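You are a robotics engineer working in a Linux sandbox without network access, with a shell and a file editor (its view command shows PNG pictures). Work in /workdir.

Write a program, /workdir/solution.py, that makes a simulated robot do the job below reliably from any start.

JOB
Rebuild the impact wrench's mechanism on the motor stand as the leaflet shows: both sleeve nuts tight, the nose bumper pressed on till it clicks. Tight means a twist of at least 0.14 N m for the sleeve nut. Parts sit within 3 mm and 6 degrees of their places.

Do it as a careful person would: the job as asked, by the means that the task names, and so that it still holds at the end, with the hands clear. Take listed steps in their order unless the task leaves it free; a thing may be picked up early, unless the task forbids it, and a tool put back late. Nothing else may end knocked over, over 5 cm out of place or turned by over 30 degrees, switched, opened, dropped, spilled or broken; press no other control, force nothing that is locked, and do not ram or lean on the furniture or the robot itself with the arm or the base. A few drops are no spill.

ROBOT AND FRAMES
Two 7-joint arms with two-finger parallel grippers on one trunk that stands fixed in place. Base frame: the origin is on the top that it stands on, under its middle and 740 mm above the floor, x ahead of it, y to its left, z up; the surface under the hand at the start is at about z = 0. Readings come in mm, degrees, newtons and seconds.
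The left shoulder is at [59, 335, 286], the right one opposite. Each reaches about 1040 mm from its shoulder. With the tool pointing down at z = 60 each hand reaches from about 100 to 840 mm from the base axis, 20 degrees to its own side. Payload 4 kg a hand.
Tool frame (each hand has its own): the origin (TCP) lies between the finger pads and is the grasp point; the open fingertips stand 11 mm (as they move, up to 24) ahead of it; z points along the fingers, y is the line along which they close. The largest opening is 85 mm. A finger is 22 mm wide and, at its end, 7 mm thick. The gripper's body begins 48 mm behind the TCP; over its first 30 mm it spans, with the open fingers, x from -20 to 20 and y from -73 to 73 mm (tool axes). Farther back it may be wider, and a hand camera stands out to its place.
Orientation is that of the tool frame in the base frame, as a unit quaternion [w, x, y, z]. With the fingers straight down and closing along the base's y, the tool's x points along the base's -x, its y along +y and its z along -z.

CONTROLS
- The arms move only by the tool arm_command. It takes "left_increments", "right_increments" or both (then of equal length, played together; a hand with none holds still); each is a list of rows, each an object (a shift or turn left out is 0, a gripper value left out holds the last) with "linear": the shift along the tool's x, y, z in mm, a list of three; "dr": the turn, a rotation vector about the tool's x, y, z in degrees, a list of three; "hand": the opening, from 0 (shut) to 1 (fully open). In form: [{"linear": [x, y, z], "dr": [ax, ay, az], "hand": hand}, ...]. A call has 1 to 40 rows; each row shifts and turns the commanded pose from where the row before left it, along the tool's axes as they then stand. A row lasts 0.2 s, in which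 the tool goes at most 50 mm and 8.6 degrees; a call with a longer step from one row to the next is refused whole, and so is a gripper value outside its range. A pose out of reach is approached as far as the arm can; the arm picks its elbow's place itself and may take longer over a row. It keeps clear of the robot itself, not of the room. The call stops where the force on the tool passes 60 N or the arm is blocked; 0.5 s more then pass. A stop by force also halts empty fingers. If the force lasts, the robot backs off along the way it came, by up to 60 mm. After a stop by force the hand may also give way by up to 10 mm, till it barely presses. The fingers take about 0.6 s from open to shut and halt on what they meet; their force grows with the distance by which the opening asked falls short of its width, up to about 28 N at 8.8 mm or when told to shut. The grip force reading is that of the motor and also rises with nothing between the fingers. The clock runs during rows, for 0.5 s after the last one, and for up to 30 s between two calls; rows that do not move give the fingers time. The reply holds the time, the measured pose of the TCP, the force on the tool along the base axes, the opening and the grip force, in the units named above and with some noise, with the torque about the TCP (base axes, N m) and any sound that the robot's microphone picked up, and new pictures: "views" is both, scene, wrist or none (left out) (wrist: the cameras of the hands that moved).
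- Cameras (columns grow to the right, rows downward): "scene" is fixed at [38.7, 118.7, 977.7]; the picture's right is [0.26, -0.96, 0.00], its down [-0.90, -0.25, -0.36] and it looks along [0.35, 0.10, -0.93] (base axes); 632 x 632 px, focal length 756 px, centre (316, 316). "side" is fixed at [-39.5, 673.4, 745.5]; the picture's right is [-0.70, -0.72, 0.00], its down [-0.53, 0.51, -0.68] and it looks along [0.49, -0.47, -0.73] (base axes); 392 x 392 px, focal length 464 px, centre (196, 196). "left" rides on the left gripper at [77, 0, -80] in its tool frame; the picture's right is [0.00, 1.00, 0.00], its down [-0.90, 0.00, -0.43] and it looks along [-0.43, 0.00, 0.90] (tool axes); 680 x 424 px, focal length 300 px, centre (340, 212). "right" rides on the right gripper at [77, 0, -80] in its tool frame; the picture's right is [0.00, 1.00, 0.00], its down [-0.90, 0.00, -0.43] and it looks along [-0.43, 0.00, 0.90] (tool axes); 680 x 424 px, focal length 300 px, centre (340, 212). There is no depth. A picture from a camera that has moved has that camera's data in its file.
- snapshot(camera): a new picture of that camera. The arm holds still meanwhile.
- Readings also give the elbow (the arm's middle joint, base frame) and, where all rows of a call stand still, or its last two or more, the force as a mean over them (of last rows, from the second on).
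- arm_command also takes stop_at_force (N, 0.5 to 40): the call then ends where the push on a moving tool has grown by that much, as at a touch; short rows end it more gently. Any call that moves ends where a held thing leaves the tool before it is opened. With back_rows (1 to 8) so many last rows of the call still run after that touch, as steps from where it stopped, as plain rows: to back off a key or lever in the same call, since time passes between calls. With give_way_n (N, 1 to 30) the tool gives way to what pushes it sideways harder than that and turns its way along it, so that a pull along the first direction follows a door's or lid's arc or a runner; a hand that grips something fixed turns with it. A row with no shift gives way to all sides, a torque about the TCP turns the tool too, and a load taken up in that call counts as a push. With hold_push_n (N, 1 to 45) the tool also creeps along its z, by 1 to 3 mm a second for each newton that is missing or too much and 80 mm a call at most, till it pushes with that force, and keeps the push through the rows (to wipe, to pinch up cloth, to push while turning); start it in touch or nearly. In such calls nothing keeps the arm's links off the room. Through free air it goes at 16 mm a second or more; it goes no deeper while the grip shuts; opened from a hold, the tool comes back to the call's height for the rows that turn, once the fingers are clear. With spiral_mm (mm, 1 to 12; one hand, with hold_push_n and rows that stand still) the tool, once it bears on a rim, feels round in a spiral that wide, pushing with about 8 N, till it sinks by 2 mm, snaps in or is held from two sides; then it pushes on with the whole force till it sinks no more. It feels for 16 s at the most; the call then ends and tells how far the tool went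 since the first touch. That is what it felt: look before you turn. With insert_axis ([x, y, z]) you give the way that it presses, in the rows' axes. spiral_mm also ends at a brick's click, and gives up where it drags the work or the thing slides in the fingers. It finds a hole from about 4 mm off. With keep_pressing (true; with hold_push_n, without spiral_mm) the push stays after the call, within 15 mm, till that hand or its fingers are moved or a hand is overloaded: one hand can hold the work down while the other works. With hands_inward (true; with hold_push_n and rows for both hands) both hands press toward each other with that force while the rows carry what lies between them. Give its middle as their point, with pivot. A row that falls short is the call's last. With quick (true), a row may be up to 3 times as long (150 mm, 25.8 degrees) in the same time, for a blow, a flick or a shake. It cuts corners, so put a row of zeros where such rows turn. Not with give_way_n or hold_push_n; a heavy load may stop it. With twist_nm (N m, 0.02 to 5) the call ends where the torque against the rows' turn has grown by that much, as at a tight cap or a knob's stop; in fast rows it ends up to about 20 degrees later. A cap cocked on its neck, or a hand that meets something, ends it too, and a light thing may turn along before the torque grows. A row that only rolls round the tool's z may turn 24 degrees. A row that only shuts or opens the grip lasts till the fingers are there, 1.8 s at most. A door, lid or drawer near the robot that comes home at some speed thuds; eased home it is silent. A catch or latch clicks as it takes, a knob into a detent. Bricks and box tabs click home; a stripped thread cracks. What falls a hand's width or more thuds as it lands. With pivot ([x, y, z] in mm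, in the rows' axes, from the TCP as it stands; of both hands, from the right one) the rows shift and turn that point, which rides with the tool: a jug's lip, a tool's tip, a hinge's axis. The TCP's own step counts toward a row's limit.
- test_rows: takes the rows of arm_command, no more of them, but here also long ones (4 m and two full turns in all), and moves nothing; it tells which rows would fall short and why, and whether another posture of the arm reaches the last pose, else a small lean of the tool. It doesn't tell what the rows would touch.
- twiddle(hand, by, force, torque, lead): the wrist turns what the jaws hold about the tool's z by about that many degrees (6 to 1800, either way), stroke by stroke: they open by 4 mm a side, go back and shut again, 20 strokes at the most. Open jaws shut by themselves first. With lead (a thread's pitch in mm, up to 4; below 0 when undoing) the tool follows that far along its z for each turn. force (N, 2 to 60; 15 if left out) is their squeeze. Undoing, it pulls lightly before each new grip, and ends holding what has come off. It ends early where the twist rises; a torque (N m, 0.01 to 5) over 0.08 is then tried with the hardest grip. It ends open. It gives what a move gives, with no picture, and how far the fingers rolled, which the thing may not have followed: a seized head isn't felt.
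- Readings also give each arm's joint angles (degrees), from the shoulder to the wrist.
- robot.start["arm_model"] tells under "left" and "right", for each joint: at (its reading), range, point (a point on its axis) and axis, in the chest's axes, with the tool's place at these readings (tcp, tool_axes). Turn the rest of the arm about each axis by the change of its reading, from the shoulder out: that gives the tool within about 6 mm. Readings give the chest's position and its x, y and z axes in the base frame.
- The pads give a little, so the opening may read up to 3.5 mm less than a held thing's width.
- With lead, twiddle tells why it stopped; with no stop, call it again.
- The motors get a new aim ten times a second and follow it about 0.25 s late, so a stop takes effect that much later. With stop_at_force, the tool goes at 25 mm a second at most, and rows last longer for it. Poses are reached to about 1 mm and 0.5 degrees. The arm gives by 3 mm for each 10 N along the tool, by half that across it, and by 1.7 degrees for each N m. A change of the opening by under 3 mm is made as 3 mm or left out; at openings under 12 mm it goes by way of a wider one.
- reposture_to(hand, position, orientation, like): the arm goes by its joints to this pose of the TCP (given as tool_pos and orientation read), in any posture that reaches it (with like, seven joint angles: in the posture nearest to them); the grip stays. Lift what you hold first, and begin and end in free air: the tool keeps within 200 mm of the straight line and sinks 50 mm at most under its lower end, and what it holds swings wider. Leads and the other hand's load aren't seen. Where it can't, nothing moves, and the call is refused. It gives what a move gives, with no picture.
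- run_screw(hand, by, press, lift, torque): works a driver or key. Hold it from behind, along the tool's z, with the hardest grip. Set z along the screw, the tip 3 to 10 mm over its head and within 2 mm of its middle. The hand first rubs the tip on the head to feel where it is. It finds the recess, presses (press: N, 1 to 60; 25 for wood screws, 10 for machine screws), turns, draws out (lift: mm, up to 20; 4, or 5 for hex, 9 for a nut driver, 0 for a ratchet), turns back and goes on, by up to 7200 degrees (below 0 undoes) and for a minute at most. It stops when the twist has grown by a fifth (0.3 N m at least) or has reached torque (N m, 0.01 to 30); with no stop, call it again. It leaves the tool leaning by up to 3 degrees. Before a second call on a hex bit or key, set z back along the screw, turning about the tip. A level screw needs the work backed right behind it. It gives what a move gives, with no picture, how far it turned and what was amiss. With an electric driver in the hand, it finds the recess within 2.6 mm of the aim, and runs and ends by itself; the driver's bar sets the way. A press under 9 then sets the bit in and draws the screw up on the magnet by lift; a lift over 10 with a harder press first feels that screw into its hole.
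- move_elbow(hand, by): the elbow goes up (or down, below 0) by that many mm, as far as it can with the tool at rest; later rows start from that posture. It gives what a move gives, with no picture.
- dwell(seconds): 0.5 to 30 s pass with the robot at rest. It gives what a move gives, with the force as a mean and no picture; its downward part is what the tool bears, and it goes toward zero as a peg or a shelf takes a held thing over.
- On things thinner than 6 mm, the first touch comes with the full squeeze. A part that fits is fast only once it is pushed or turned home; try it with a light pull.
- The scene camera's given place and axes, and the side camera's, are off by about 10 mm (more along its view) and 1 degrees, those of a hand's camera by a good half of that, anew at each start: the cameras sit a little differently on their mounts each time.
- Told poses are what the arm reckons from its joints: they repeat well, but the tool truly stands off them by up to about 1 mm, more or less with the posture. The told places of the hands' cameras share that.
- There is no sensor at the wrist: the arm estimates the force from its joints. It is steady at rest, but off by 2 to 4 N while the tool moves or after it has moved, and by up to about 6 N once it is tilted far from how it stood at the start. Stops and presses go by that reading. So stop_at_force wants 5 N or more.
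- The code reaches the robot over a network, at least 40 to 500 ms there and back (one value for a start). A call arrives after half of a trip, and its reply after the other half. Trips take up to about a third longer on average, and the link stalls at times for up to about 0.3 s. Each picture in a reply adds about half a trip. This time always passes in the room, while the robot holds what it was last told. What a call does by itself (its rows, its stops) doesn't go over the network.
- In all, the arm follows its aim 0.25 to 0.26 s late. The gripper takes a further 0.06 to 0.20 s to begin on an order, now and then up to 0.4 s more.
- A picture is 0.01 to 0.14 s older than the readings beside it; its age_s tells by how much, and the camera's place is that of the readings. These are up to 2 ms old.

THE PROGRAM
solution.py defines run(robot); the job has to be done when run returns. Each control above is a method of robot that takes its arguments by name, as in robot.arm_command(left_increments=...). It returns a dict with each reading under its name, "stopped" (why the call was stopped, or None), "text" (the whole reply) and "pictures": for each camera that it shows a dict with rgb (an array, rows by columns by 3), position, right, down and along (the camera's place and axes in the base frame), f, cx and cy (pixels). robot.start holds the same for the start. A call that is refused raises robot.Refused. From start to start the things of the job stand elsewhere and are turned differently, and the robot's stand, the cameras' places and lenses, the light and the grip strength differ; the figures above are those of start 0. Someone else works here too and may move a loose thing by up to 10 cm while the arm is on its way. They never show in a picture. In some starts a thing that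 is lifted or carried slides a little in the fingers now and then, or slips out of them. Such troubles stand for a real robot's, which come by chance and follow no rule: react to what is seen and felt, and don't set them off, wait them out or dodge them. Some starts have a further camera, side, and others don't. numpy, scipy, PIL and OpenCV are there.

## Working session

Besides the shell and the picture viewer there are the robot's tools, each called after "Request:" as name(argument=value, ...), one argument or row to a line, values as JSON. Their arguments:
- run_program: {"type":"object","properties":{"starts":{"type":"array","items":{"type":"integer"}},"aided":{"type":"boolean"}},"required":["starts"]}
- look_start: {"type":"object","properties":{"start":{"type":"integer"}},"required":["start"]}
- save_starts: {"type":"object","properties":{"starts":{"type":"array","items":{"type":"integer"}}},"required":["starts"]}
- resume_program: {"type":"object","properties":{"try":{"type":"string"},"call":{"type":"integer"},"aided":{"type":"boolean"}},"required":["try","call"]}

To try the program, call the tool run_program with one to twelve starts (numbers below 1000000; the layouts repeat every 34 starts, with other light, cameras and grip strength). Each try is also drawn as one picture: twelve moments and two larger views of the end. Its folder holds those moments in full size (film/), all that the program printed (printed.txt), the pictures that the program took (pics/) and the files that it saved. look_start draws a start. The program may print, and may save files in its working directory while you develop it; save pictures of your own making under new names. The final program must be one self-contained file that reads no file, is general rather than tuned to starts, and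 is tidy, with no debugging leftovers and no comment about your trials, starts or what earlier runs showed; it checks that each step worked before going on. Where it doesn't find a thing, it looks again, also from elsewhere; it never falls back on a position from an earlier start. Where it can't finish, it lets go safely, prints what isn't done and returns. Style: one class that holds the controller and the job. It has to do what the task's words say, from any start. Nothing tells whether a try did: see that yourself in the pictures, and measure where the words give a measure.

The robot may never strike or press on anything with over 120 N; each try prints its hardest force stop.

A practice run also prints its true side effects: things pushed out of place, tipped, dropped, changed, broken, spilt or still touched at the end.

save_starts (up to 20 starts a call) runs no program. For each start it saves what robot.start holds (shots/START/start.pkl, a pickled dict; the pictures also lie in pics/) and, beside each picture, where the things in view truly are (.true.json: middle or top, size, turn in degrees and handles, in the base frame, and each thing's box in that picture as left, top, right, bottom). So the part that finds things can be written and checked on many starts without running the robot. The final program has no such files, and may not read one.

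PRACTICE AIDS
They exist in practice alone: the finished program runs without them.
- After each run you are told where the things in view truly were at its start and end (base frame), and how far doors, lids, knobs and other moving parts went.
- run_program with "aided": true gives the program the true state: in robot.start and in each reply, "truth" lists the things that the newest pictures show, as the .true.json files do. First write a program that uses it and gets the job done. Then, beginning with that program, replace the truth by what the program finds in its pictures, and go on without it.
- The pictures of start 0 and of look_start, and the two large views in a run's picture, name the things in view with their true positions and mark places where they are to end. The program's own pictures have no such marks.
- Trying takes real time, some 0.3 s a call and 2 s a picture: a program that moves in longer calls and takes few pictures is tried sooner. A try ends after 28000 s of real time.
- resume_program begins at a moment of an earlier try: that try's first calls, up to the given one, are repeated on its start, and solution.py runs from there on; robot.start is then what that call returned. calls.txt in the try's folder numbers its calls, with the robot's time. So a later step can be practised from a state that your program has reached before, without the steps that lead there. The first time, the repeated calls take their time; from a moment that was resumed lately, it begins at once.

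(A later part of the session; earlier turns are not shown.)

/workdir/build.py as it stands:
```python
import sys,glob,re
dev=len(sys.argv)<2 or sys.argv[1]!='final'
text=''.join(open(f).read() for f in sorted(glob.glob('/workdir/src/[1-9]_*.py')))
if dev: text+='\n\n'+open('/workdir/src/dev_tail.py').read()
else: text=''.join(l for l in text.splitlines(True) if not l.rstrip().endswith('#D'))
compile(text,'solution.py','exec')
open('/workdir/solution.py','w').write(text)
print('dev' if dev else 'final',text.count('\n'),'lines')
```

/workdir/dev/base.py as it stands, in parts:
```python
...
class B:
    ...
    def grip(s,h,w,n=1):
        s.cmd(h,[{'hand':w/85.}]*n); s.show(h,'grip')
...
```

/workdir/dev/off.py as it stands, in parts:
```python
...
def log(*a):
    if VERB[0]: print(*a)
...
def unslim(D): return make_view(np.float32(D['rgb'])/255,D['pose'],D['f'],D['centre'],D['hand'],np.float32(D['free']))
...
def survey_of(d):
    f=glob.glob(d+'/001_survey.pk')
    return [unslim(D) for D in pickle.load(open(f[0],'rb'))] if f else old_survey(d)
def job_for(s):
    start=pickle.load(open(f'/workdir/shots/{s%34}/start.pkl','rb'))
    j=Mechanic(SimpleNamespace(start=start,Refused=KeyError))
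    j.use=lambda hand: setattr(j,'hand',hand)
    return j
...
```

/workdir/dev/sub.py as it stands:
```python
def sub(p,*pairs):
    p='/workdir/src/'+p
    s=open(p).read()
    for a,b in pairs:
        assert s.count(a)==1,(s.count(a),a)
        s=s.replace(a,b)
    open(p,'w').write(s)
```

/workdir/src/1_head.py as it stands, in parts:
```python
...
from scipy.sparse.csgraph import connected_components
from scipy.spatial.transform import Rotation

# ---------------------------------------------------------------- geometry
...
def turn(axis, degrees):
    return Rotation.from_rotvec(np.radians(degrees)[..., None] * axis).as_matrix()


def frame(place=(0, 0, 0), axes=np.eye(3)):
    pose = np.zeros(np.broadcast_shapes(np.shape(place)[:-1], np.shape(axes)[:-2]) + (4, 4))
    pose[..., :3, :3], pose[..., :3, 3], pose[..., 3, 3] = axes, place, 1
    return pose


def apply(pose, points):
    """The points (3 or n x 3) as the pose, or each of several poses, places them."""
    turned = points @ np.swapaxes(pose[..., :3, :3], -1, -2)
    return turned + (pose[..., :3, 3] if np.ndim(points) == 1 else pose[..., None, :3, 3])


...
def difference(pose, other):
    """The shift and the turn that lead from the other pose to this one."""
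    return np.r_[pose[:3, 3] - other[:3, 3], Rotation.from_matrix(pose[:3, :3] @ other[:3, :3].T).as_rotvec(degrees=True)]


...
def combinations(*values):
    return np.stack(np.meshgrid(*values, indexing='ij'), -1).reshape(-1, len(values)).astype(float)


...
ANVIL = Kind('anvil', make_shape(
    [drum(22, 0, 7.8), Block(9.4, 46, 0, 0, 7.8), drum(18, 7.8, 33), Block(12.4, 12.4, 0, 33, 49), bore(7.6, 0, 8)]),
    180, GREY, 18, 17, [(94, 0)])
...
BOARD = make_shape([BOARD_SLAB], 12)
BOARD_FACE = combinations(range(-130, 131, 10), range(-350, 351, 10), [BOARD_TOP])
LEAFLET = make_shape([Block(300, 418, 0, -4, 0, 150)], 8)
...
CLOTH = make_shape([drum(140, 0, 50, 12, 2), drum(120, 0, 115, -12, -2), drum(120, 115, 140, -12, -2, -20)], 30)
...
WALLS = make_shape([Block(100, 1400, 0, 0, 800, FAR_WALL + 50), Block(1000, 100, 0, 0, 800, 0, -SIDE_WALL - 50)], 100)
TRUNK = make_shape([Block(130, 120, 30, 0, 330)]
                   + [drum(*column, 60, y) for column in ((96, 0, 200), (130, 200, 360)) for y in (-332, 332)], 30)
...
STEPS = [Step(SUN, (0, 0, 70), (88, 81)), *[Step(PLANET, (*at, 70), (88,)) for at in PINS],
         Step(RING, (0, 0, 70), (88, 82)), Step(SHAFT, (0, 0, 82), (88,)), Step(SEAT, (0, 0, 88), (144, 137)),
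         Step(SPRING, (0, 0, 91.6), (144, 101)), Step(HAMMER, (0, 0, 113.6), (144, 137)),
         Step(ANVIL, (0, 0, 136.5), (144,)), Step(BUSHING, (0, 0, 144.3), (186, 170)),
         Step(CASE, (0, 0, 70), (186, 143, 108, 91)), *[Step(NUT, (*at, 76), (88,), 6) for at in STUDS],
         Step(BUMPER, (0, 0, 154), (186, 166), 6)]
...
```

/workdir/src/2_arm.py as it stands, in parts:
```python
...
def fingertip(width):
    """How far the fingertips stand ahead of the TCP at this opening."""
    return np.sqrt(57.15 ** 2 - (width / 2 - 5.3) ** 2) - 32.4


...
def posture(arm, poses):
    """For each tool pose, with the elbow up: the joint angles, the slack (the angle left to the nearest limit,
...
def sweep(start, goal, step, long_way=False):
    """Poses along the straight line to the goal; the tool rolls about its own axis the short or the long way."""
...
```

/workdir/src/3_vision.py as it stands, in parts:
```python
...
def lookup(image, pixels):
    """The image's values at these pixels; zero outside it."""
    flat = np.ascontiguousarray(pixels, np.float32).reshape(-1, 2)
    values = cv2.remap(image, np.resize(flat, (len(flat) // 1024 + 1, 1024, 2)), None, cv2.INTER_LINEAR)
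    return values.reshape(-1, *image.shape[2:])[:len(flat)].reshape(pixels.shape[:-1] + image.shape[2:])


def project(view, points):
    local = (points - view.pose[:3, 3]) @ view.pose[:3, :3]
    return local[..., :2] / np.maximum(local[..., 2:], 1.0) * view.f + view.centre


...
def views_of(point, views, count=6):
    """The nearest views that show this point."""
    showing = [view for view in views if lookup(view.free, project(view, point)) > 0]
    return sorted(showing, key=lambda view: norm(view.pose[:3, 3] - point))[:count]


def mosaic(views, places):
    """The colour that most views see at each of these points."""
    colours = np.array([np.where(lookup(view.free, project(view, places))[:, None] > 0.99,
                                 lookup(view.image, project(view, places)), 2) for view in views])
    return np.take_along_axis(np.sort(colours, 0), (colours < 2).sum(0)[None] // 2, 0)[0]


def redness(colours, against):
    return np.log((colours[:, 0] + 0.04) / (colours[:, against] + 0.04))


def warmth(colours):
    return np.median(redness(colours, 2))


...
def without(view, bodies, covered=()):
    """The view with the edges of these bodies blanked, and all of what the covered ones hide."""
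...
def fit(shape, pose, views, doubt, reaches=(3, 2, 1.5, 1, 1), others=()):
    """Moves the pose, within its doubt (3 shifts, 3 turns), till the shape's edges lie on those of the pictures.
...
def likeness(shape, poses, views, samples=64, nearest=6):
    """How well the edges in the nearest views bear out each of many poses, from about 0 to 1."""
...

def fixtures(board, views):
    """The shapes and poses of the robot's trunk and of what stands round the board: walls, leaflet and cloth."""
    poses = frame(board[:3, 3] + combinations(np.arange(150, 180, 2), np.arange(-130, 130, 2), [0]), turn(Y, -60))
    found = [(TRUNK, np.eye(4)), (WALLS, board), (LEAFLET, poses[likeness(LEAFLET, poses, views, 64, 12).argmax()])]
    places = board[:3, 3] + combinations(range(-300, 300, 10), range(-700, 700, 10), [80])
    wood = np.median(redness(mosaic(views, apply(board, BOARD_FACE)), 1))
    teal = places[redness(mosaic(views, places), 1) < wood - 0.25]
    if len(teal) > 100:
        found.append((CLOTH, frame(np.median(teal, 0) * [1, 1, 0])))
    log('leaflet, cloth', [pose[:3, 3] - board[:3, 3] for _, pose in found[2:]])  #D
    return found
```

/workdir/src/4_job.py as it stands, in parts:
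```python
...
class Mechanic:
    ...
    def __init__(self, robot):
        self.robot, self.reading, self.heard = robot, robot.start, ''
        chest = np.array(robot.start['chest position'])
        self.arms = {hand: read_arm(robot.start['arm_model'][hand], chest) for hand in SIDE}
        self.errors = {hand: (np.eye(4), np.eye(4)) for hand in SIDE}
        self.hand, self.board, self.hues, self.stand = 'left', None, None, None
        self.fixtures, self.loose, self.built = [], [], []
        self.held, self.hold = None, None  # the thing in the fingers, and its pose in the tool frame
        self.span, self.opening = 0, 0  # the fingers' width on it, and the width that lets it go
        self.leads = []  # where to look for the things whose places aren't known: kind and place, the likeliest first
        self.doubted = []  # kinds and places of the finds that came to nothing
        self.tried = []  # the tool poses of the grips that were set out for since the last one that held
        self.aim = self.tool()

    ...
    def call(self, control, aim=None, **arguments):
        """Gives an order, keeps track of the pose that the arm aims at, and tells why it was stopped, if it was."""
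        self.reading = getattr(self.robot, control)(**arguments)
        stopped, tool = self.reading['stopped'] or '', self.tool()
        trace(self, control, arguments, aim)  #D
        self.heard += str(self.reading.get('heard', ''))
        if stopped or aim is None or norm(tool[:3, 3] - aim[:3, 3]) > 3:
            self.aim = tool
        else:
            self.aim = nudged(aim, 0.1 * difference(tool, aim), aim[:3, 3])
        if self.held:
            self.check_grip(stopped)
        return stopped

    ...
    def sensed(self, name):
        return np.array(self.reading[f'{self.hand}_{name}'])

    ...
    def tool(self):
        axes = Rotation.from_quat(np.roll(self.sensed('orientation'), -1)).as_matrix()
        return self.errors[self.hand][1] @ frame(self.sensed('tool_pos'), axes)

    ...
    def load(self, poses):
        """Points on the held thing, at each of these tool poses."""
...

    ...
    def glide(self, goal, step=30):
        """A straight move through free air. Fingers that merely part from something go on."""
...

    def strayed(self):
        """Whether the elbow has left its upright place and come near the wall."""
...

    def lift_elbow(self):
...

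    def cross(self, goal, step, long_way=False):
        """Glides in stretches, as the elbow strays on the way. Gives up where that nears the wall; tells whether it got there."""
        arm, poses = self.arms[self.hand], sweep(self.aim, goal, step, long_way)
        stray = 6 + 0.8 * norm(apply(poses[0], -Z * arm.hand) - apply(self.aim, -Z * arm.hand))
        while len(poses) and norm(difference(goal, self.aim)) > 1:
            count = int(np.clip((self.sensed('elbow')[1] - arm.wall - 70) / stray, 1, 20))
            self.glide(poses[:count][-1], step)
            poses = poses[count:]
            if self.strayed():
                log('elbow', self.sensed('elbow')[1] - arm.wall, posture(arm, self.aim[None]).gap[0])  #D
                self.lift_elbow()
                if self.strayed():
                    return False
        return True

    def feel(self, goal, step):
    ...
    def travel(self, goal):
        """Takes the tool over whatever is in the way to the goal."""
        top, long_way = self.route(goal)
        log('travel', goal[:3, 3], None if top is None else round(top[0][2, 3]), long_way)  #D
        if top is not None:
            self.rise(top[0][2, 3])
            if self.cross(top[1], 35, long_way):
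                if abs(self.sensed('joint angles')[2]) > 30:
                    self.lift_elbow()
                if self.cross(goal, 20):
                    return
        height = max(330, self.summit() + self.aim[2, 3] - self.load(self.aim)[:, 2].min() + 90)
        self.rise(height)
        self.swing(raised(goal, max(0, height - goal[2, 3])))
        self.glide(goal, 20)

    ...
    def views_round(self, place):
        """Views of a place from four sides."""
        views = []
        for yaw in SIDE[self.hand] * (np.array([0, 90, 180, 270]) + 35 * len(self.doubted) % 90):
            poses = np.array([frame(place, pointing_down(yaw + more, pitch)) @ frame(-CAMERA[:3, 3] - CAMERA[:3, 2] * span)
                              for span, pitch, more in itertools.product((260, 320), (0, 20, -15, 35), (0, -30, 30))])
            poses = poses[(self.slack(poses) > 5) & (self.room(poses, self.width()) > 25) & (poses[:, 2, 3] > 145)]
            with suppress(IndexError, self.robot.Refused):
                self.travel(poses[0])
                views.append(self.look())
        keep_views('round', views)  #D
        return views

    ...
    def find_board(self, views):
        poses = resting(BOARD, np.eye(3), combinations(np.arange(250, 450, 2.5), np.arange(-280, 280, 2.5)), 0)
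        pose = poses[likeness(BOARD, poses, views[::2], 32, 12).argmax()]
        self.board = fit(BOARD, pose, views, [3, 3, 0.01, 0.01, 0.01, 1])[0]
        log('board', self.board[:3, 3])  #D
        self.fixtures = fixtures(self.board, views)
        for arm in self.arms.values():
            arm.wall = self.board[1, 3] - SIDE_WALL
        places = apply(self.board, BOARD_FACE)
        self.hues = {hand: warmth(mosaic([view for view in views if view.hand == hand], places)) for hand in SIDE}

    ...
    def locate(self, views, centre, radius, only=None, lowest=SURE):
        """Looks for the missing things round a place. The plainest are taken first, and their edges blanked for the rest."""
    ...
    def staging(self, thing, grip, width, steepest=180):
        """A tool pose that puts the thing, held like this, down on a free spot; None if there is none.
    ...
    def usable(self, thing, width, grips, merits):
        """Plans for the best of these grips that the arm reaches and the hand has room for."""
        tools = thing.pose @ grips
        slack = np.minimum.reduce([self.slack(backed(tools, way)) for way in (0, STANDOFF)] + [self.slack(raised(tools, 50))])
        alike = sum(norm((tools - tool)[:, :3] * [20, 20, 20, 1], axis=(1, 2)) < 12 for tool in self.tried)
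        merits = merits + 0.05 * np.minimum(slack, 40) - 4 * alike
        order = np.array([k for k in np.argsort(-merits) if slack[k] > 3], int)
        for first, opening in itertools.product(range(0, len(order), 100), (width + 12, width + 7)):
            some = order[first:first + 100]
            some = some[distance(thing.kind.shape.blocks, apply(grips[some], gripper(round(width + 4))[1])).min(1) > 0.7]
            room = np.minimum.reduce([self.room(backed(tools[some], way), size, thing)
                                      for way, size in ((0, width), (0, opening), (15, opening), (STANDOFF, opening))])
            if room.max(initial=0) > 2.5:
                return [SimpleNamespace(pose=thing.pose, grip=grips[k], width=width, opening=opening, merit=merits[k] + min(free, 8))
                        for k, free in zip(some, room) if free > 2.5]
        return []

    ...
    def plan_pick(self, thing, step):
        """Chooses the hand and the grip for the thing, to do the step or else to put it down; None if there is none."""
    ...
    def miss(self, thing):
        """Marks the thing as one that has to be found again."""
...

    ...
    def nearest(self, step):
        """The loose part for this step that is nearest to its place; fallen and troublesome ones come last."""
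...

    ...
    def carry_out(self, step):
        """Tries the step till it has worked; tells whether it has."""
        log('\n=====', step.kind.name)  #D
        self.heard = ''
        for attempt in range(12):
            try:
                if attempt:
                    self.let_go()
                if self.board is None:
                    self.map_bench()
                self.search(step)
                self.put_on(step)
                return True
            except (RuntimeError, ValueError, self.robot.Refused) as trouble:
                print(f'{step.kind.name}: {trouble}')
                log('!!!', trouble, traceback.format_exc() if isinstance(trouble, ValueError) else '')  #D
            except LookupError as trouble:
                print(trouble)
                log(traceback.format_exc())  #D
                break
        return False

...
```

```bash
cd /workdir; cp -r src src_d; cat > /tmp/e.py <<'E'
exec(open('/workdir/dev/sub.py').read())
sub('4_job.py',
('''    def cross(self, goal, step, long_way=False):
        """Glides in stretches, as the elbow strays on the way. Gives up where that nears the wall; tells whether it got there."""
        arm, poses = self.arms[self.hand], sweep(self.aim, goal, step, long_way)
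        stray = 6 + 0.8 * norm(apply(poses[0], -Z * arm.hand) - apply(self.aim, -Z * arm.hand))
        while len(poses) and norm(difference(goal, self.aim)) > 1:
            count = int(np.clip((self.sensed('elbow')[1] - arm.wall - 70) / stray, 1, 20))
            self.glide(poses[:count][-1], step)
            poses = poses[count:]
            if self.strayed():
                log('elbow', self.sensed('elbow')[1] - arm.wall, posture(arm, self.aim[None]).gap[0])  #D
                self.lift_elbow()
                if self.strayed():
                    return False
        return True
''','''    def cross(self, start, goal, step, long_way=False):
        """Glides in stretches, as the elbow strays on the way, and tells whether it got there.

        It gives up where the elbow nears the wall or the arm falls short."""
        arm, poses = self.arms[self.hand], sweep(start, goal, step, long_way)
        stray = 9 + 0.8 * norm(apply(poses[0], -Z * arm.hand) - apply(start, -Z * arm.hand))
        while len(poses) and norm(difference(goal, self.aim)) > 1:
            count = int(np.clip((self.sensed('elbow')[1] - arm.wall - 75) / stray, 1, 20))
            halt, poses = poses[:count][-1], poses[count:]
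            self.glide(halt, step)
            if self.strayed():
                log('elbow', self.sensed('elbow')[1] - arm.wall, posture(arm, self.aim[None]).gap[0])  #D
                self.lift_elbow()
            if self.strayed() or norm(difference(halt, self.tool())) > 6:
                log('gives up', difference(halt, self.tool()))  #D
                return False
        return True
'''),
("if self.cross(top[1], 35, long_way):","if self.cross(*top, 35, long_way):"),
("if self.cross(goal, 20):","if self.cross(self.aim, goal, 20):"),
("if stopped or aim is None or norm(tool[:3, 3] - aim[:3, 3]) > 3:","if stopped or aim is None or norm(difference(tool, aim)) > 3:"),
("        self.fixtures = fixtures(self.board, views)\n","        heap, self.hem = find_cloth(self.board, views)\n        self.fixtures = [(TRUNK, np.eye(4)), (WALLS, self.board), (LEAFLET, find_leaflet(self.board, views)), *heap]\n"),
("        self.fixtures, self.loose, self.built = [], [], []\n","        self.fixtures, self.loose, self.built = [], [], []\n        self.hem = None  # the places that the cloth covers, where the fingers would pinch it\n"),
("        merits = merits + 0.05 * np.minimum(slack, 40) - 4 * alike\n",
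 "        tips = apply(tools, combinations([-11, 11], [-width / 2, width / 2], [fingertip(width)]))\n"
 "        hem = self.hem.query(tips[..., :2], distance_upper_bound=12)[0].min(1)\n"
 "        merits = merits + 0.05 * np.minimum(slack, 40) - 4 * alike - np.maximum(12 - hem, 0)\n"),
("35 * len(self.doubted) % 90","35 * self.troubles % 90"),
("        self.tried = []  #","        self.troubles = 0  # how often something went wrong; after each time, things are looked at from other sides\n        self.tried = []  #"),
("                print(f'{step.kind.name}: {trouble}')\n","                print(f'{step.kind.name}: {trouble}')\n                self.troubles += 1\n"),
)
s=open('/workdir/src/3_vision.py').read()
s=s[:s.index('def fixtures(board')]+'''def find_leaflet(board, views):
    """The pose of the leaflet, which leans behind the board."""
    poses = frame(board[:3, 3] + combinations(np.arange(150, 180, 2), np.arange(-130, 130, 2), [0]), turn(Y, -60))
    return poses[likeness(LEAFLET, poses, views, 64, 12).argmax()]


def find_cloth(board, views):
    """The heap of cloth, if there is one, as a list of its shape and pose; and the places that it covers, as a search tree."""
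    wood = np.median(redness(mosaic(views, apply(board, BOARD_FACE)), 1))

    def teal(places):
        return places[redness(mosaic(views, places), 1) < wood - 0.25]

    heap = teal(board[:3, 3] + combinations(range(-300, 300, 10), range(-700, 700, 10), [80]))
    if len(heap) < 100:
        return [], KDTree(np.zeros((0, 2)))
    middle = np.median(heap, 0) * [1, 1, 0]
    log('cloth', middle - board[:3, 3])  #D
    return [(CLOTH, frame(middle))], KDTree(teal(middle + combinations(range(-150, 150, 3), range(-150, 150, 3), [10]))[:, :2])
'''
open('/workdir/src/3_vision.py','w').write(s)
sub('1_head.py',("from scipy.spatial.transform import Rotation\n","from scipy.spatial import KDTree\nfrom scipy.spatial.transform import Rotation\n"))
E
python3 /tmp/e.py && python3 build.py; cat dev/t8.py | head -40; cat > dev/t25.py <<'E'
exec(open('/workdir/dev/off.py').read())
d='/workdir/runs/027_start60'; V=survey_of(d); j=job_for(26); j.find_board(V)
R=[unslim(D) for D in pickle.load(open(d+'/072_round.pk','rb'))]
P=pickle.load(open(d+'/084_sight.pk','rb'))['poses'][0]
for name,views in (('round',R),('survey',V)):
  for blank in (0,1):
    vs=[without(v,[(BOARD,j.board)]) for v in views] if blank else views
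    near=views_of(apply(P,ANVIL.shape.middle),vs)
    pose,share=fit(ANVIL.shape,P,near,[3,3,1.5,6,6,8],(2,1.5,1))
    core=apply(pose,ANVIL.shape.core)
    print(name,blank,'share',round(share,2),'like',likeness(ANVIL.shape,pose[None],near).round(2),'each',[round(float(likeness(ANVIL.shape,pose[None],[v])[0]),2) for v in near],'hue',np.round([warmth(lookup(v.image,project(v,core)))-j.hues[v.hand] for v in near],2))
x=SimpleNamespace(kind=ANVIL,pose=P,views=[],merit=1,vague=False)
j.locate(V,j.board[:2,3],480); j.loose.append(x)
for step in STEPS[:9]:
    y=j.nearest(step); j.miss(y); y.pose=j.stand.pose@frame(step.place); j.built.append(y)
t=time.time(); p=j.plan_pick(x,STEPS[9]); print((P@p.grip).round(2),time.time()-t, p.grip.round(1))
tips = apply(P@p.grip, combinations([-11, 11], [-9, 9], [fingertip(18)])); print(tips.round(1), j.hem.query(tips[:,:2])[0])
print(KDTree(np.zeros((0,2))).query(np.zeros((2,3,2)),distance_upper_bound=12)[0])
E
python3 dev/t25.py 2>&1 | grep -v "^found\|^  not"
```

```text
dev 1689 lines
# plans from saved maps
exec(open('/workdir/dev/t3.py').read())
VERB[0]=False
def load_map(d):
    things,hues,board,fx=pickle.load(open(d+'/map.pkl','rb')); j=job_for(start_of(d)); j.board=board; j.hues=hues
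    j.fixtures=list(zip((TRUNK,WALLS,LEAFLET,CLOTH),fx))
    for a in j.arms.values(): a.wall=board[1,3]-SIDE_WALL
    for x in map(mk,things):
        if x.kind is STAND: j.stand=x
        else: j.loose.append(x)
    return j
def report(j,x,step):
    try:
        p=j.plan_pick(x,step)
        if p is None: raise RuntimeError
        if not p.square:
            g=j.staging(x,p.grip,p.width)
            print('   slant',x.kind.name,j.hand,x.pose[:2,3].round(),'tilt',round(tilt_of(x.pose)),'pitch',round(180-tilt_of(p.grip)),'pick',round(180-tilt_of(x.pose@p.grip)),'w',p.width,'lean',round(tilt_of(g@inverse(p.grip))),'put',round(180-tilt_of(g)),round(p.merit,1))
    except RuntimeError as e: print('   NO PLAN',x.kind.name,x.pose[:3,3],tilt_of(x.pose))
if sys.argv[1:2]!=['lib']:
  for d in sys.argv[1:]:
    d='/workdir/'+d; j=load_map(d); print(d[-8:]); t=time.time()
    for step in STEPS:
        if step.kind not in [t.kind for t in j.loose]: print("   missing",step.kind.name); continue
        x=j.nearest(step)
        if tilt_of(x.pose)>2 or '-a' in os.environ.get('A',''): report(j,x,step)
        j.miss(x); x.pose=j.stand.pose@frame(step.place); j.built.append(x)
board [365.06  64.49  -0.01]
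cloth [ -50.   -500.      0.01]
round 0 share 0.22 like [0.27] each [0.26, 0.19, 0.15, 0.31] hue [-0.33 -0.31 -0.3  -0.31]
round 1 share 0.21 like [0.27] each [0.23, 0.2, 0.16, 0.32] hue [-0.33 -0.31 -0.3  -0.3 ]
survey 0 share 0.24 like [0.28] each [0.24, 0.27, 0.28, 0.25, 0.18, 0.18] hue [-0.31 -0.31 -0.31 -0.31 -0.31 -0.32]
survey 1 share 0.24 like [0.28] each [0.24, 0.27, 0.28, 0.25, 0.18, 0.18] hue [-0.31 -0.31 -0.31 -0.31 -0.31 -0.32]
plan anvil right False pitch 90 pick 15 w 18 30 merit -6.0
[[  -0.     -0.97   -0.26  369.69]
 [  -1.      0.      0.01 -337.46]
 [  -0.01    0.26   -0.97   31.09]
 [   0.      0.      0.      1.  ]] 1.2739465236663818 [[  0.   -0.3   0.9 -20.4]
 [ -0.   -0.9  -0.3   7.2]
 [  1.    0.   -0.   32.7]
 [  0.    0.    0.    1. ]]
[[ 372.  -326.2    5.1]
 [ 354.7 -326.2    9.7]
 [ 372.  -348.2    4.9]
 [ 354.6 -348.2    9.5]] [19.27 16.29  0.28  0.6 ]
[[inf inf inf]
 [inf inf inf]]
```

```bash
cd /workdir; cat > /tmp/e.py <<'E'
exec(open('/workdir/dev/sub.py').read())
sub('4_job.py',
("- 4 * alike - np.maximum(12 - hem, 0)\n","- 4 * alike - np.maximum(12 - hem, 0) - 50 * (hem < 2.5)\n"))
E
python3 /tmp/e.py && python3 build.py; cat >> dev/t25.py <<'E'
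j.hand=p.hand; g=j.staging(x,p.grip,p.width); print((g@inverse(p.grip)).round(2))
E
python3 dev/t25.py 2>&1 | grep -v "^found\|^  not\|^round\|^survey"
```

```text
dev 1689 lines
board [365.06  64.49  -0.01]
cloth [ -50.   -500.      0.01]
plan anvil right False pitch 90 pick 15 w 18 30 merit -23.6
[[  -0.     -0.97   -0.26  369.73]
 [  -1.      0.      0.01 -325.16]
 [  -0.01    0.26   -0.97   31.2 ]
 [   0.      0.      0.      1.  ]] 1.0124423503875732 [[  0.   -0.3   0.9 -20.4]
 [ -0.   -0.9  -0.3   7.2]
 [  1.    0.   -0.   20.4]
 [  0.    0.    0.    1. ]]
[[ 372.1 -313.9    5.2]
 [ 354.7 -313.9    9.8]
 [ 372.  -335.9    5. ]
 [ 354.6 -335.9    9.6]] [31.57 28.58  9.57  6.6 ]
[[inf inf inf]
 [inf inf inf]]
[[   0.16    0.62    0.77  346.16]
 [   0.3     0.72   -0.63 -220.02]
 [  -0.94    0.33   -0.07   25.71]
 [   0.      0.      0.      1.  ]]
```

Request:
run_program(
  starts=[94,38,41,43],
)

```text
start 94: the program ran to its end; ended at 1583 s after 697 calls; force stops 0; side effects: none; picture: runs/029_start94/film.png
truly, at the start (base frame, mm): motor stand middle [367.0, 33.0, 57.0], turned 1.0 degrees; sun gear middle [293.0, 240.0, 18.0], turned -96.0 degrees; planet gear middle [299.0, 149.0, 18.0], turned -161.0 degrees; planet gear middle [213.0, 258.0, 6.0], turned -141.0 degrees; planet gear middle [323.0, 354.0, 18.0], turned -62.0 degrees; ring gear middle [394.0, 203.0, 18.0], turned -174.0 degrees; cam shaft middle [388.0, 281.0, 43.0], turned 15.0 degrees; spring seat middle [381.0, 438.0, 13.0], turned 99.0 degrees; hammer spring middle [445.0, 144.0, 23.0], turned 91.0 degrees; impact hammer middle [490.0, 284.0, 26.0], turned -83.0 degrees; square drive anvil middle [365.0, -330.0, 11.0], turned 8.0 degrees; bronze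 bushing middle [303.0, -153.0, 18.0], turned -70.0 degrees; hammer case middle [435.0, -118.0, 60.0], turned 71.0 degrees; sleeve nut middle [358.0, -76.0, 55.0], turned -90.0 degrees; sleeve nut middle [358.0, -146.0, 55.0], turned -90.0 degrees; impact wrench parts board middle [366.0, 64.0, 13.0], turned -90.0 degrees
truly, at the end (base frame, mm): motor stand middle [367.0, 33.0, 57.0], turned 1.0 degrees; ring gear middle [367.0, 33.0, 88.0], turned -83.0 degrees; cam shaft middle [367.0, 33.0, 125.0], turned 1.0 degrees; spring seat middle [367.0, 33.0, 106.0], turned -145.0 degrees; hammer spring middle [367.0, 34.0, 115.0], turned 52.0 degrees; impact hammer middle [367.0, 33.0, 140.0], turned -178.0 degrees; square drive anvil middle [367.0, 33.0, 172.0], turned -2.0 degrees; bronze bushing middle [367.0, 33.0, 161.0], turned 37.0 degrees; hammer case middle [367.0, 34.0, 130.0], turned 1.0 degrees; sleeve nut middle [321.0, 32.0, 131.0], turned 13.0 degrees; sleeve nut middle [413.0, 34.0, 131.0], turned 97.0 degrees; nose bumper middle [367.0, 34.0, 173.0], turned 86.0 degrees
sleeve nut: it slipped out of the fingers
Done.

start 38: the program ran to its end; ended at 1139 s after 475 calls; force stops 0; side effects: none; picture: runs/029_start38/film.png
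truly, at the start (base frame, mm): motor stand middle [381.0, 164.0, 57.0], turned -90.0 degrees; sun gear middle [310.0, 534.0, 6.0], turned 20.0 degrees; planet gear middle [318.0, 478.0, 18.0], turned -150.0 degrees; planet gear middle [156.0, 452.0, 6.0], turned 68.0 degrees; planet gear middle [376.0, 488.0, 18.0], turned 66.0 degrees; ring gear middle [483.0, 114.0, 18.0], turned -166.0 degrees; cam shaft middle [389.0, 328.0, 43.0], turned 141.0 degrees; spring seat middle [269.0, 238.0, 19.0], turned 114.0 degrees; hammer spring middle [482.0, 204.0, 23.0], turned -13.0 degrees; impact hammer middle [456.0, 414.0, 26.0], turned -131.0 degrees; square drive anvil middle [197.0, -15.0, 25.0], turned -121.0 degrees; bronze bushing middle [260.0, -110.0, 18.0], turned 81.0 degrees; hammer case middle [446.0, -6.0, 60.0], turned -172.0 degrees; sleeve nut middle [358.0, 24.0, 55.0], turned -90.0 degrees; sleeve nut middle [358.0, -46.0, 55.0], turned -90.0 degrees; nose bumper middle [166.0, 51.0, 7.0], turned -137.0 degrees
truly, at the end (base frame, mm): motor stand middle [381.0, 164.0, 57.0], turned -90.0 degrees; planet gear middle [395.0, 164.0, 88.0], turned -87.0 degrees; planet gear middle [374.0, 152.0, 88.0], turned 5.0 degrees; planet gear middle [374.0, 177.0, 88.0], turned 76.0 degrees; ring gear middle [380.0, 164.0, 88.0], turned -175.0 degrees; cam shaft middle [381.0, 164.0, 125.0], turned 150.0 degrees; spring seat middle [381.0, 165.0, 106.0], turned 67.0 degrees; hammer spring middle [381.0, 165.0, 115.0], turned -92.0 degrees; impact hammer middle [382.0, 165.0, 140.0], turned -90.0 degrees; square drive anvil middle [381.0, 164.0, 172.0], turned -89.0 degrees; bronze bushing middle [381.0, 164.0, 161.0], turned 157.0 degrees; hammer case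 middle [381.0, 164.0, 130.0], turned -90.0 degrees; sleeve nut middle [381.0, 210.0, 131.0], turned -24.0 degrees; sleeve nut middle [381.0, 118.0, 131.0], turned 146.0 degrees; nose bumper middle [381.0, 164.0, 173.0], turned 55.0 degrees
Done.

start 41: the program ran to its end; ended at 1506 s after 619 calls; force stops 0; side effects: none; picture: runs/029_start41/film.png
truly, at the start (base frame, mm): motor stand middle [356.0, 143.0, 57.0], turned -2.0 degrees; sun gear middle [287.0, 232.0, 18.0], turned -85.0 degrees; planet gear middle [145.0, 328.0, 6.0], turned 112.0 degrees; planet gear middle [247.0, 395.0, 18.0], turned -171.0 degrees; planet gear middle [325.0, 450.0, 18.0], turned -7.0 degrees; ring gear middle [329.0, 298.0, 18.0], turned 50.0 degrees; cam shaft middle [387.0, 388.0, 43.0], turned -66.0 degrees; spring seat middle [236.0, 456.0, 19.0], turned 150.0 degrees; hammer spring middle [466.0, 268.0, 23.0], turned 31.0 degrees; impact hammer middle [477.0, 369.0, 26.0], turned -155.0 degrees; square drive anvil middle [190.0, 24.0, 10.0], turned -113.0 degrees; bronze bushing middle [255.0, -136.0, 18.0], turned 141.0 degrees; hammer case middle [444.0, 12.0, 60.0], turned -13.0 degrees; sleeve nut middle [360.0, 17.0, 55.0], turned -90.0 degrees; sleeve nut middle [360.0, -53.0, 55.0], turned -90.0 degrees; nose bumper middle [301.0, 34.0, 19.0], turned -174.0 degrees
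truly, at the end (base frame, mm): motor stand middle [356.0, 143.0, 57.0], turned -2.0 degrees; sun gear middle [356.0, 143.0, 88.0], turned -154.0 degrees; planet gear middle [343.0, 136.0, 88.0], turned 141.0 degrees; planet gear middle [369.0, 135.0, 88.0], turned -122.0 degrees; planet gear middle [357.0, 158.0, 88.0], turned -36.0 degrees; ring gear middle [357.0, 142.0, 88.0], turned 168.0 degrees; cam shaft middle [356.0, 144.0, 125.0], turned -2.0 degrees; spring seat middle [356.0, 144.0, 106.0], turned -66.0 degrees; hammer spring middle [356.0, 144.0, 115.0], turned -66.0 degrees; impact hammer middle [356.0, 144.0, 140.0], turned -180.0 degrees; square drive anvil middle [356.0, 143.0, 172.0], turned 178.0 degrees; bronze bushing middle [357.0, 143.0, 161.0], turned -51.0 degrees; hammer case middle [357.0, 143.0, 130.0], turned -2.0 degrees; sleeve nut middle [310.0, 144.0, 131.0], turned -116.0 degrees; sleeve nut middle [402.0, 142.0, 131.0], turned -112.0 degrees; nose bumper middle [357.0, 143.0, 173.0], turned -52.0 degrees
Done.

start 43: the program ran to its end; ended at 1221 s after 519 calls; force stops 0; side effects: none; picture: runs/029_start43/film.png
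truly, at the start (base frame, mm): motor stand middle [381.0, -36.0, 57.0], turned -90.0 degrees; sun gear middle [213.0, 126.0, 6.0], turned 112.0 degrees; planet gear middle [375.0, 243.0, 18.0], turned 112.0 degrees; planet gear middle [327.0, 304.0, 18.0], turned 127.0 degrees; planet gear middle [255.0, 236.0, 18.0], turned -123.0 degrees; ring gear middle [350.0, 83.0, 18.0], turned 96.0 degrees; cam shaft middle [330.0, 192.0, 43.0], turned -122.0 degrees; spring seat middle [161.0, 152.0, 7.0], turned 85.0 degrees; hammer spring middle [484.0, -105.0, 23.0], turned 36.0 degrees; impact hammer middle [464.0, 141.0, 26.0], turned -42.0 degrees; square drive anvil middle [355.0, -366.0, 37.0], turned 24.0 degrees; bronze bushing middle [303.0, -389.0, 18.0], turned 66.0 degrees; hammer case middle [446.0, -226.0, 60.0], turned -90.0 degrees; sleeve nut middle [358.0, -176.0, 55.0], turned -90.0 degrees; sleeve nut middle [358.0, -246.0, 55.0], turned -90.0 degrees; nose bumper middle [123.0, -108.0, 7.0], turned 117.0 degrees
truly, at the end (base frame, mm): motor stand middle [381.0, -36.0, 57.0], turned -90.0 degrees; planet gear middle [396.0, -36.0, 88.0], turned 46.0 degrees; planet gear middle [374.0, -49.0, 88.0], turned -69.0 degrees; planet gear middle [374.0, -23.0, 88.0], turned -113.0 degrees; ring gear middle [381.0, -35.0, 88.0], turned 66.0 degrees; cam shaft middle [381.0, -36.0, 125.0], turned -90.0 degrees; spring seat middle [381.0, -36.0, 106.0], turned 12.0 degrees; hammer spring middle [381.0, -37.0, 115.0], turned 165.0 degrees; impact hammer middle [381.0, -36.0, 140.0], turned -89.0 degrees; square drive anvil middle [381.0, -36.0, 172.0], turned -90.0 degrees; bronze bushing middle [381.0, -37.0, 161.0], turned 86.0 degrees; hammer case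 middle [381.0, -36.0, 130.0], turned 90.0 degrees; sleeve nut middle [381.0, 10.0, 131.0], turned -26.0 degrees; sleeve nut middle [381.0, -82.0, 131.0], turned 140.0 degrees; nose bumper middle [381.0, -36.0, 173.0], turned -160.0 degrees
bronze bushing: it slipped out of the fingers
nose bumper: it slipped out of the fingers
Done.
```

Request:
run_program(
  starts=[47,48,49,56],
)

```text
start 47: the program ran to its end; ended at 1357 s after 496 calls; force stops 0; side effects: none; picture: runs/030_start47/film.png
truly, at the start (base frame, mm): motor stand middle [396.0, -38.0, 57.0], turned -84.0 degrees; sun gear middle [300.0, 259.0, 18.0], turned -151.0 degrees; planet gear middle [191.0, 165.0, 6.0], turned 125.0 degrees; planet gear middle [353.0, 338.0, 6.0], turned -42.0 degrees; planet gear middle [271.0, 26.0, 18.0], turned -138.0 degrees; ring gear middle [358.0, 109.0, 18.0], turned -90.0 degrees; cam shaft middle [358.0, 199.0, 43.0], turned -90.0 degrees; spring seat middle [119.0, 140.0, 7.0], turned 7.0 degrees; hammer spring middle [422.0, 116.0, 23.0], turned 147.0 degrees; impact hammer middle [423.0, 207.0, 26.0], turned 24.0 degrees; square drive anvil middle [260.0, -129.0, 37.0], turned -46.0 degrees; bronze bushing middle [301.0, -71.0, 18.0], turned 64.0 degrees; hammer case middle [446.0, -226.0, 60.0], turned -90.0 degrees; sleeve nut middle [358.0, -176.0, 55.0], turned -90.0 degrees; sleeve nut middle [358.0, -246.0, 55.0], turned -90.0 degrees; nose bumper middle [309.0, -402.0, 16.0], turned -164.0 degrees
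truly, at the end (base frame, mm): motor stand middle [396.0, -38.0, 57.0], turned -84.0 degrees; sun gear middle [396.0, -38.0, 88.0], turned -21.0 degrees; planet gear middle [388.0, -26.0, 88.0], turned -8.0 degrees; planet gear middle [390.0, -51.0, 88.0], turned -64.0 degrees; planet gear middle [411.0, -36.0, 88.0], turned -40.0 degrees; ring gear middle [397.0, -38.0, 88.0], turned -114.0 degrees; cam shaft middle [396.0, -38.0, 125.0], turned -84.0 degrees; spring seat middle [397.0, -38.0, 106.0], turned -86.0 degrees; hammer spring middle [396.0, -38.0, 115.0], turned -24.0 degrees; impact hammer middle [397.0, -38.0, 140.0], turned 98.0 degrees; square drive anvil middle [396.0, -38.0, 172.0], turned 95.0 degrees; bronze bushing middle [396.0, -38.0, 161.0], turned -179.0 degrees; hammer case middle [396.0, -39.0, 130.0], turned 96.0 degrees; sleeve nut middle [391.0, 8.0, 131.0], turned -10.0 degrees; sleeve nut middle [401.0, -84.0, 131.0], turned 91.0 degrees; nose bumper middle [396.0, -39.0, 173.0], turned -14.0 degrees
spring seat: it slipped out of the fingers
spring seat: it slipped out of the fingers
Done.

start 48: the program ran to its end; ended at 1275 s after 529 calls; force stops 0; side effects: none; picture: runs/030_start48/film.png
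truly, at the start (base frame, mm): motor stand middle [347.0, 144.0, 57.0], turned -162.0 degrees; sun gear middle [270.0, 376.0, 18.0], turned 109.0 degrees; planet gear middle [306.0, 436.0, 18.0], turned -15.0 degrees; planet gear middle [166.0, 332.0, 6.0], turned -132.0 degrees; planet gear middle [244.0, 429.0, 18.0], turned 23.0 degrees; ring gear middle [481.0, 221.0, 18.0], turned 4.0 degrees; cam shaft middle [333.0, 384.0, 43.0], turned 140.0 degrees; spring seat middle [339.0, 505.0, 19.0], turned -179.0 degrees; hammer spring middle [410.0, 332.0, 23.0], turned 36.0 degrees; impact hammer middle [334.0, 269.0, 26.0], turned -58.0 degrees; square drive anvil middle [177.0, 0.0, 10.0], turned 64.0 degrees; bronze bushing middle [179.0, 79.0, 6.0], turned 169.0 degrees; hammer case middle [446.0, -26.0, 60.0], turned -90.0 degrees; sleeve nut middle [358.0, 24.0, 55.0], turned -90.0 degrees; sleeve nut middle [358.0, -46.0, 55.0], turned -90.0 degrees; nose bumper middle [353.0, -135.0, 19.0], turned 139.0 degrees
truly, at the end (base frame, mm): motor stand middle [347.0, 144.0, 57.0], turned -162.0 degrees; sun gear middle [347.0, 144.0, 88.0], turned -15.0 degrees; planet gear middle [356.0, 154.0, 88.0], turned 84.0 degrees; planet gear middle [351.0, 130.0, 88.0], turned -102.0 degrees; planet gear middle [332.0, 147.0, 88.0], turned -60.0 degrees; ring gear middle [347.0, 144.0, 88.0], turned 138.0 degrees; cam shaft middle [347.0, 143.0, 125.0], turned -42.0 degrees; spring seat middle [347.0, 143.0, 106.0], turned 118.0 degrees; hammer spring middle [347.0, 144.0, 115.0], turned -62.0 degrees; impact hammer middle [346.0, 143.0, 140.0], turned 19.0 degrees; square drive anvil middle [347.0, 144.0, 172.0], turned -162.0 degrees; bronze bushing middle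 [347.0, 144.0, 161.0], turned -18.0 degrees; hammer case middle [346.0, 144.0, 130.0], turned -162.0 degrees; sleeve nut middle [391.0, 158.0, 131.0], turned 83.0 degrees; sleeve nut middle [303.0, 130.0, 131.0], turned -115.0 degrees; nose bumper middle [346.0, 144.0, 173.0], turned -129.0 degrees
Done.

start 49: the program ran to its end; ended at 1268 s after 491 calls; force stops 0; side effects: none; picture: runs/030_start49/film.png
truly, at the start (base frame, mm): motor stand middle [399.0, 129.0, 57.0], turned -171.0 degrees; sun gear middle [234.0, 362.0, 18.0], turned 110.0 degrees; planet gear middle [257.0, 253.0, 18.0], turned -104.0 degrees; planet gear middle [327.0, 537.0, 6.0], turned 127.0 degrees; planet gear middle [281.0, 304.0, 18.0], turned -125.0 degrees; ring gear middle [358.0, 309.0, 18.0], turned -90.0 degrees; cam shaft middle [335.0, 385.0, 43.0], turned 52.0 degrees; spring seat middle [377.0, 520.0, 19.0], turned -4.0 degrees; hammer spring middle [418.0, 294.0, 23.0], turned 20.0 degrees; impact hammer middle [473.0, 381.0, 26.0], turned 63.0 degrees; square drive anvil middle [341.0, -104.0, 37.0], turned 91.0 degrees; bronze bushing middle [286.0, 30.0, 18.0], turned -83.0 degrees; hammer case middle [446.0, -26.0, 60.0], turned -90.0 degrees; sleeve nut middle [358.0, 24.0, 55.0], turned -90.0 degrees; sleeve nut middle [358.0, -46.0, 55.0], turned -90.0 degrees; nose bumper middle [129.0, 86.0, 7.0], turned -45.0 degrees
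truly, at the end (base frame, mm): motor stand middle [399.0, 129.0, 57.0], turned -171.0 degrees; planet gear middle [386.0, 134.0, 88.0], turned -164.0 degrees; planet gear middle [410.0, 138.0, 88.0], turned 23.0 degrees; ring gear middle [399.0, 129.0, 88.0], turned -52.0 degrees; cam shaft middle [399.0, 129.0, 125.0], turned -171.0 degrees; spring seat middle [399.0, 128.0, 106.0], turned -155.0 degrees; hammer spring middle [399.0, 128.0, 115.0], turned 131.0 degrees; impact hammer middle [399.0, 129.0, 140.0], turned -169.0 degrees; square drive anvil middle [399.0, 129.0, 172.0], turned 10.0 degrees; bronze bushing middle [399.0, 129.0, 161.0], turned 10.0 degrees; hammer case middle [398.0, 129.0, 130.0], turned -171.0 degrees; sleeve nut middle [445.0, 136.0, 131.0], turned -54.0 degrees; sleeve nut middle [354.0, 122.0, 131.0], turned 85.0 degrees; nose bumper middle [398.0, 129.0, 173.0], turned 155.0 degrees
Done.

start 56: the program ran to its end; ended at 2633 s after 1129 calls; force stops 0; side effects: none; picture: runs/030_start56/film.png
truly, at the start (base frame, mm): motor stand middle [381.0, 164.0, 57.0], turned -90.0 degrees; sun gear middle [362.0, 466.0, 18.0], turned -47.0 degrees; planet gear middle [382.0, 518.0, 18.0], turned -94.0 degrees; planet gear middle [187.0, 368.0, 6.0], turned -153.0 degrees; planet gear middle [303.0, 225.0, 18.0], turned -81.0 degrees; ring gear middle [441.0, 361.0, 18.0], turned -176.0 degrees; cam shaft middle [463.0, 280.0, 43.0], turned -47.0 degrees; spring seat middle [255.0, 387.0, 19.0], turned 100.0 degrees; hammer spring middle [473.0, 119.0, 23.0], turned -69.0 degrees; impact hammer middle [526.0, 417.0, 21.0], turned -164.0 degrees; square drive anvil middle [252.0, -70.0, 37.0],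 turned 179.0 degrees; bronze bushing middle [264.0, -6.0, 18.0], turned -157.0 degrees; hammer case middle [470.0, -29.0, 60.0], turned 77.0 degrees; sleeve nut middle [358.0, 24.0, 55.0], turned -90.0 degrees; sleeve nut middle [358.0, -46.0, 55.0], turned -90.0 degrees; nose bumper middle [210.0, 117.0, 13.0], turned -92.0 degrees
truly, at the end (base frame, mm): motor stand middle [372.0, 138.0, 57.0], turned -66.0 degrees; planet gear middle [385.0, 144.0, 88.0], turned 135.0 degrees; ring gear middle [371.0, 138.0, 88.0], turned -42.0 degrees; cam shaft middle [372.0, 138.0, 125.0], turned 174.0 degrees; spring seat middle [372.0, 138.0, 106.0], turned 19.0 degrees; hammer spring middle [373.0, 139.0, 115.0], turned 74.0 degrees; impact hammer middle [373.0, 138.0, 140.0], turned -64.0 degrees; square drive anvil middle [372.0, 138.0, 172.0], turned -71.0 degrees; bronze bushing middle [372.0, 138.0, 161.0], turned -69.0 degrees; hammer case middle [372.0, 139.0, 130.0], turned -66.0 degrees; sleeve nut middle [353.0, 181.0, 131.0], turned 178.0 degrees; sleeve nut middle [390.0, 96.0, 137.0], turned 135.0 degrees; nose bumper middle [210.0, 117.0, 13.0], turned -92.0 degrees
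spring seat: the fingers closed on something else
spring seat: it slipped out of the fingers
hammer case: it slipped out of the fingers
sleeve nut: it does not run down its thread: the grip shut on nothing
sleeve nut: it is no longer where it was
sleeve nut: neither hand can get at it
not found: sleeve nut
Not put on: sleeve nut, nose bumper
```

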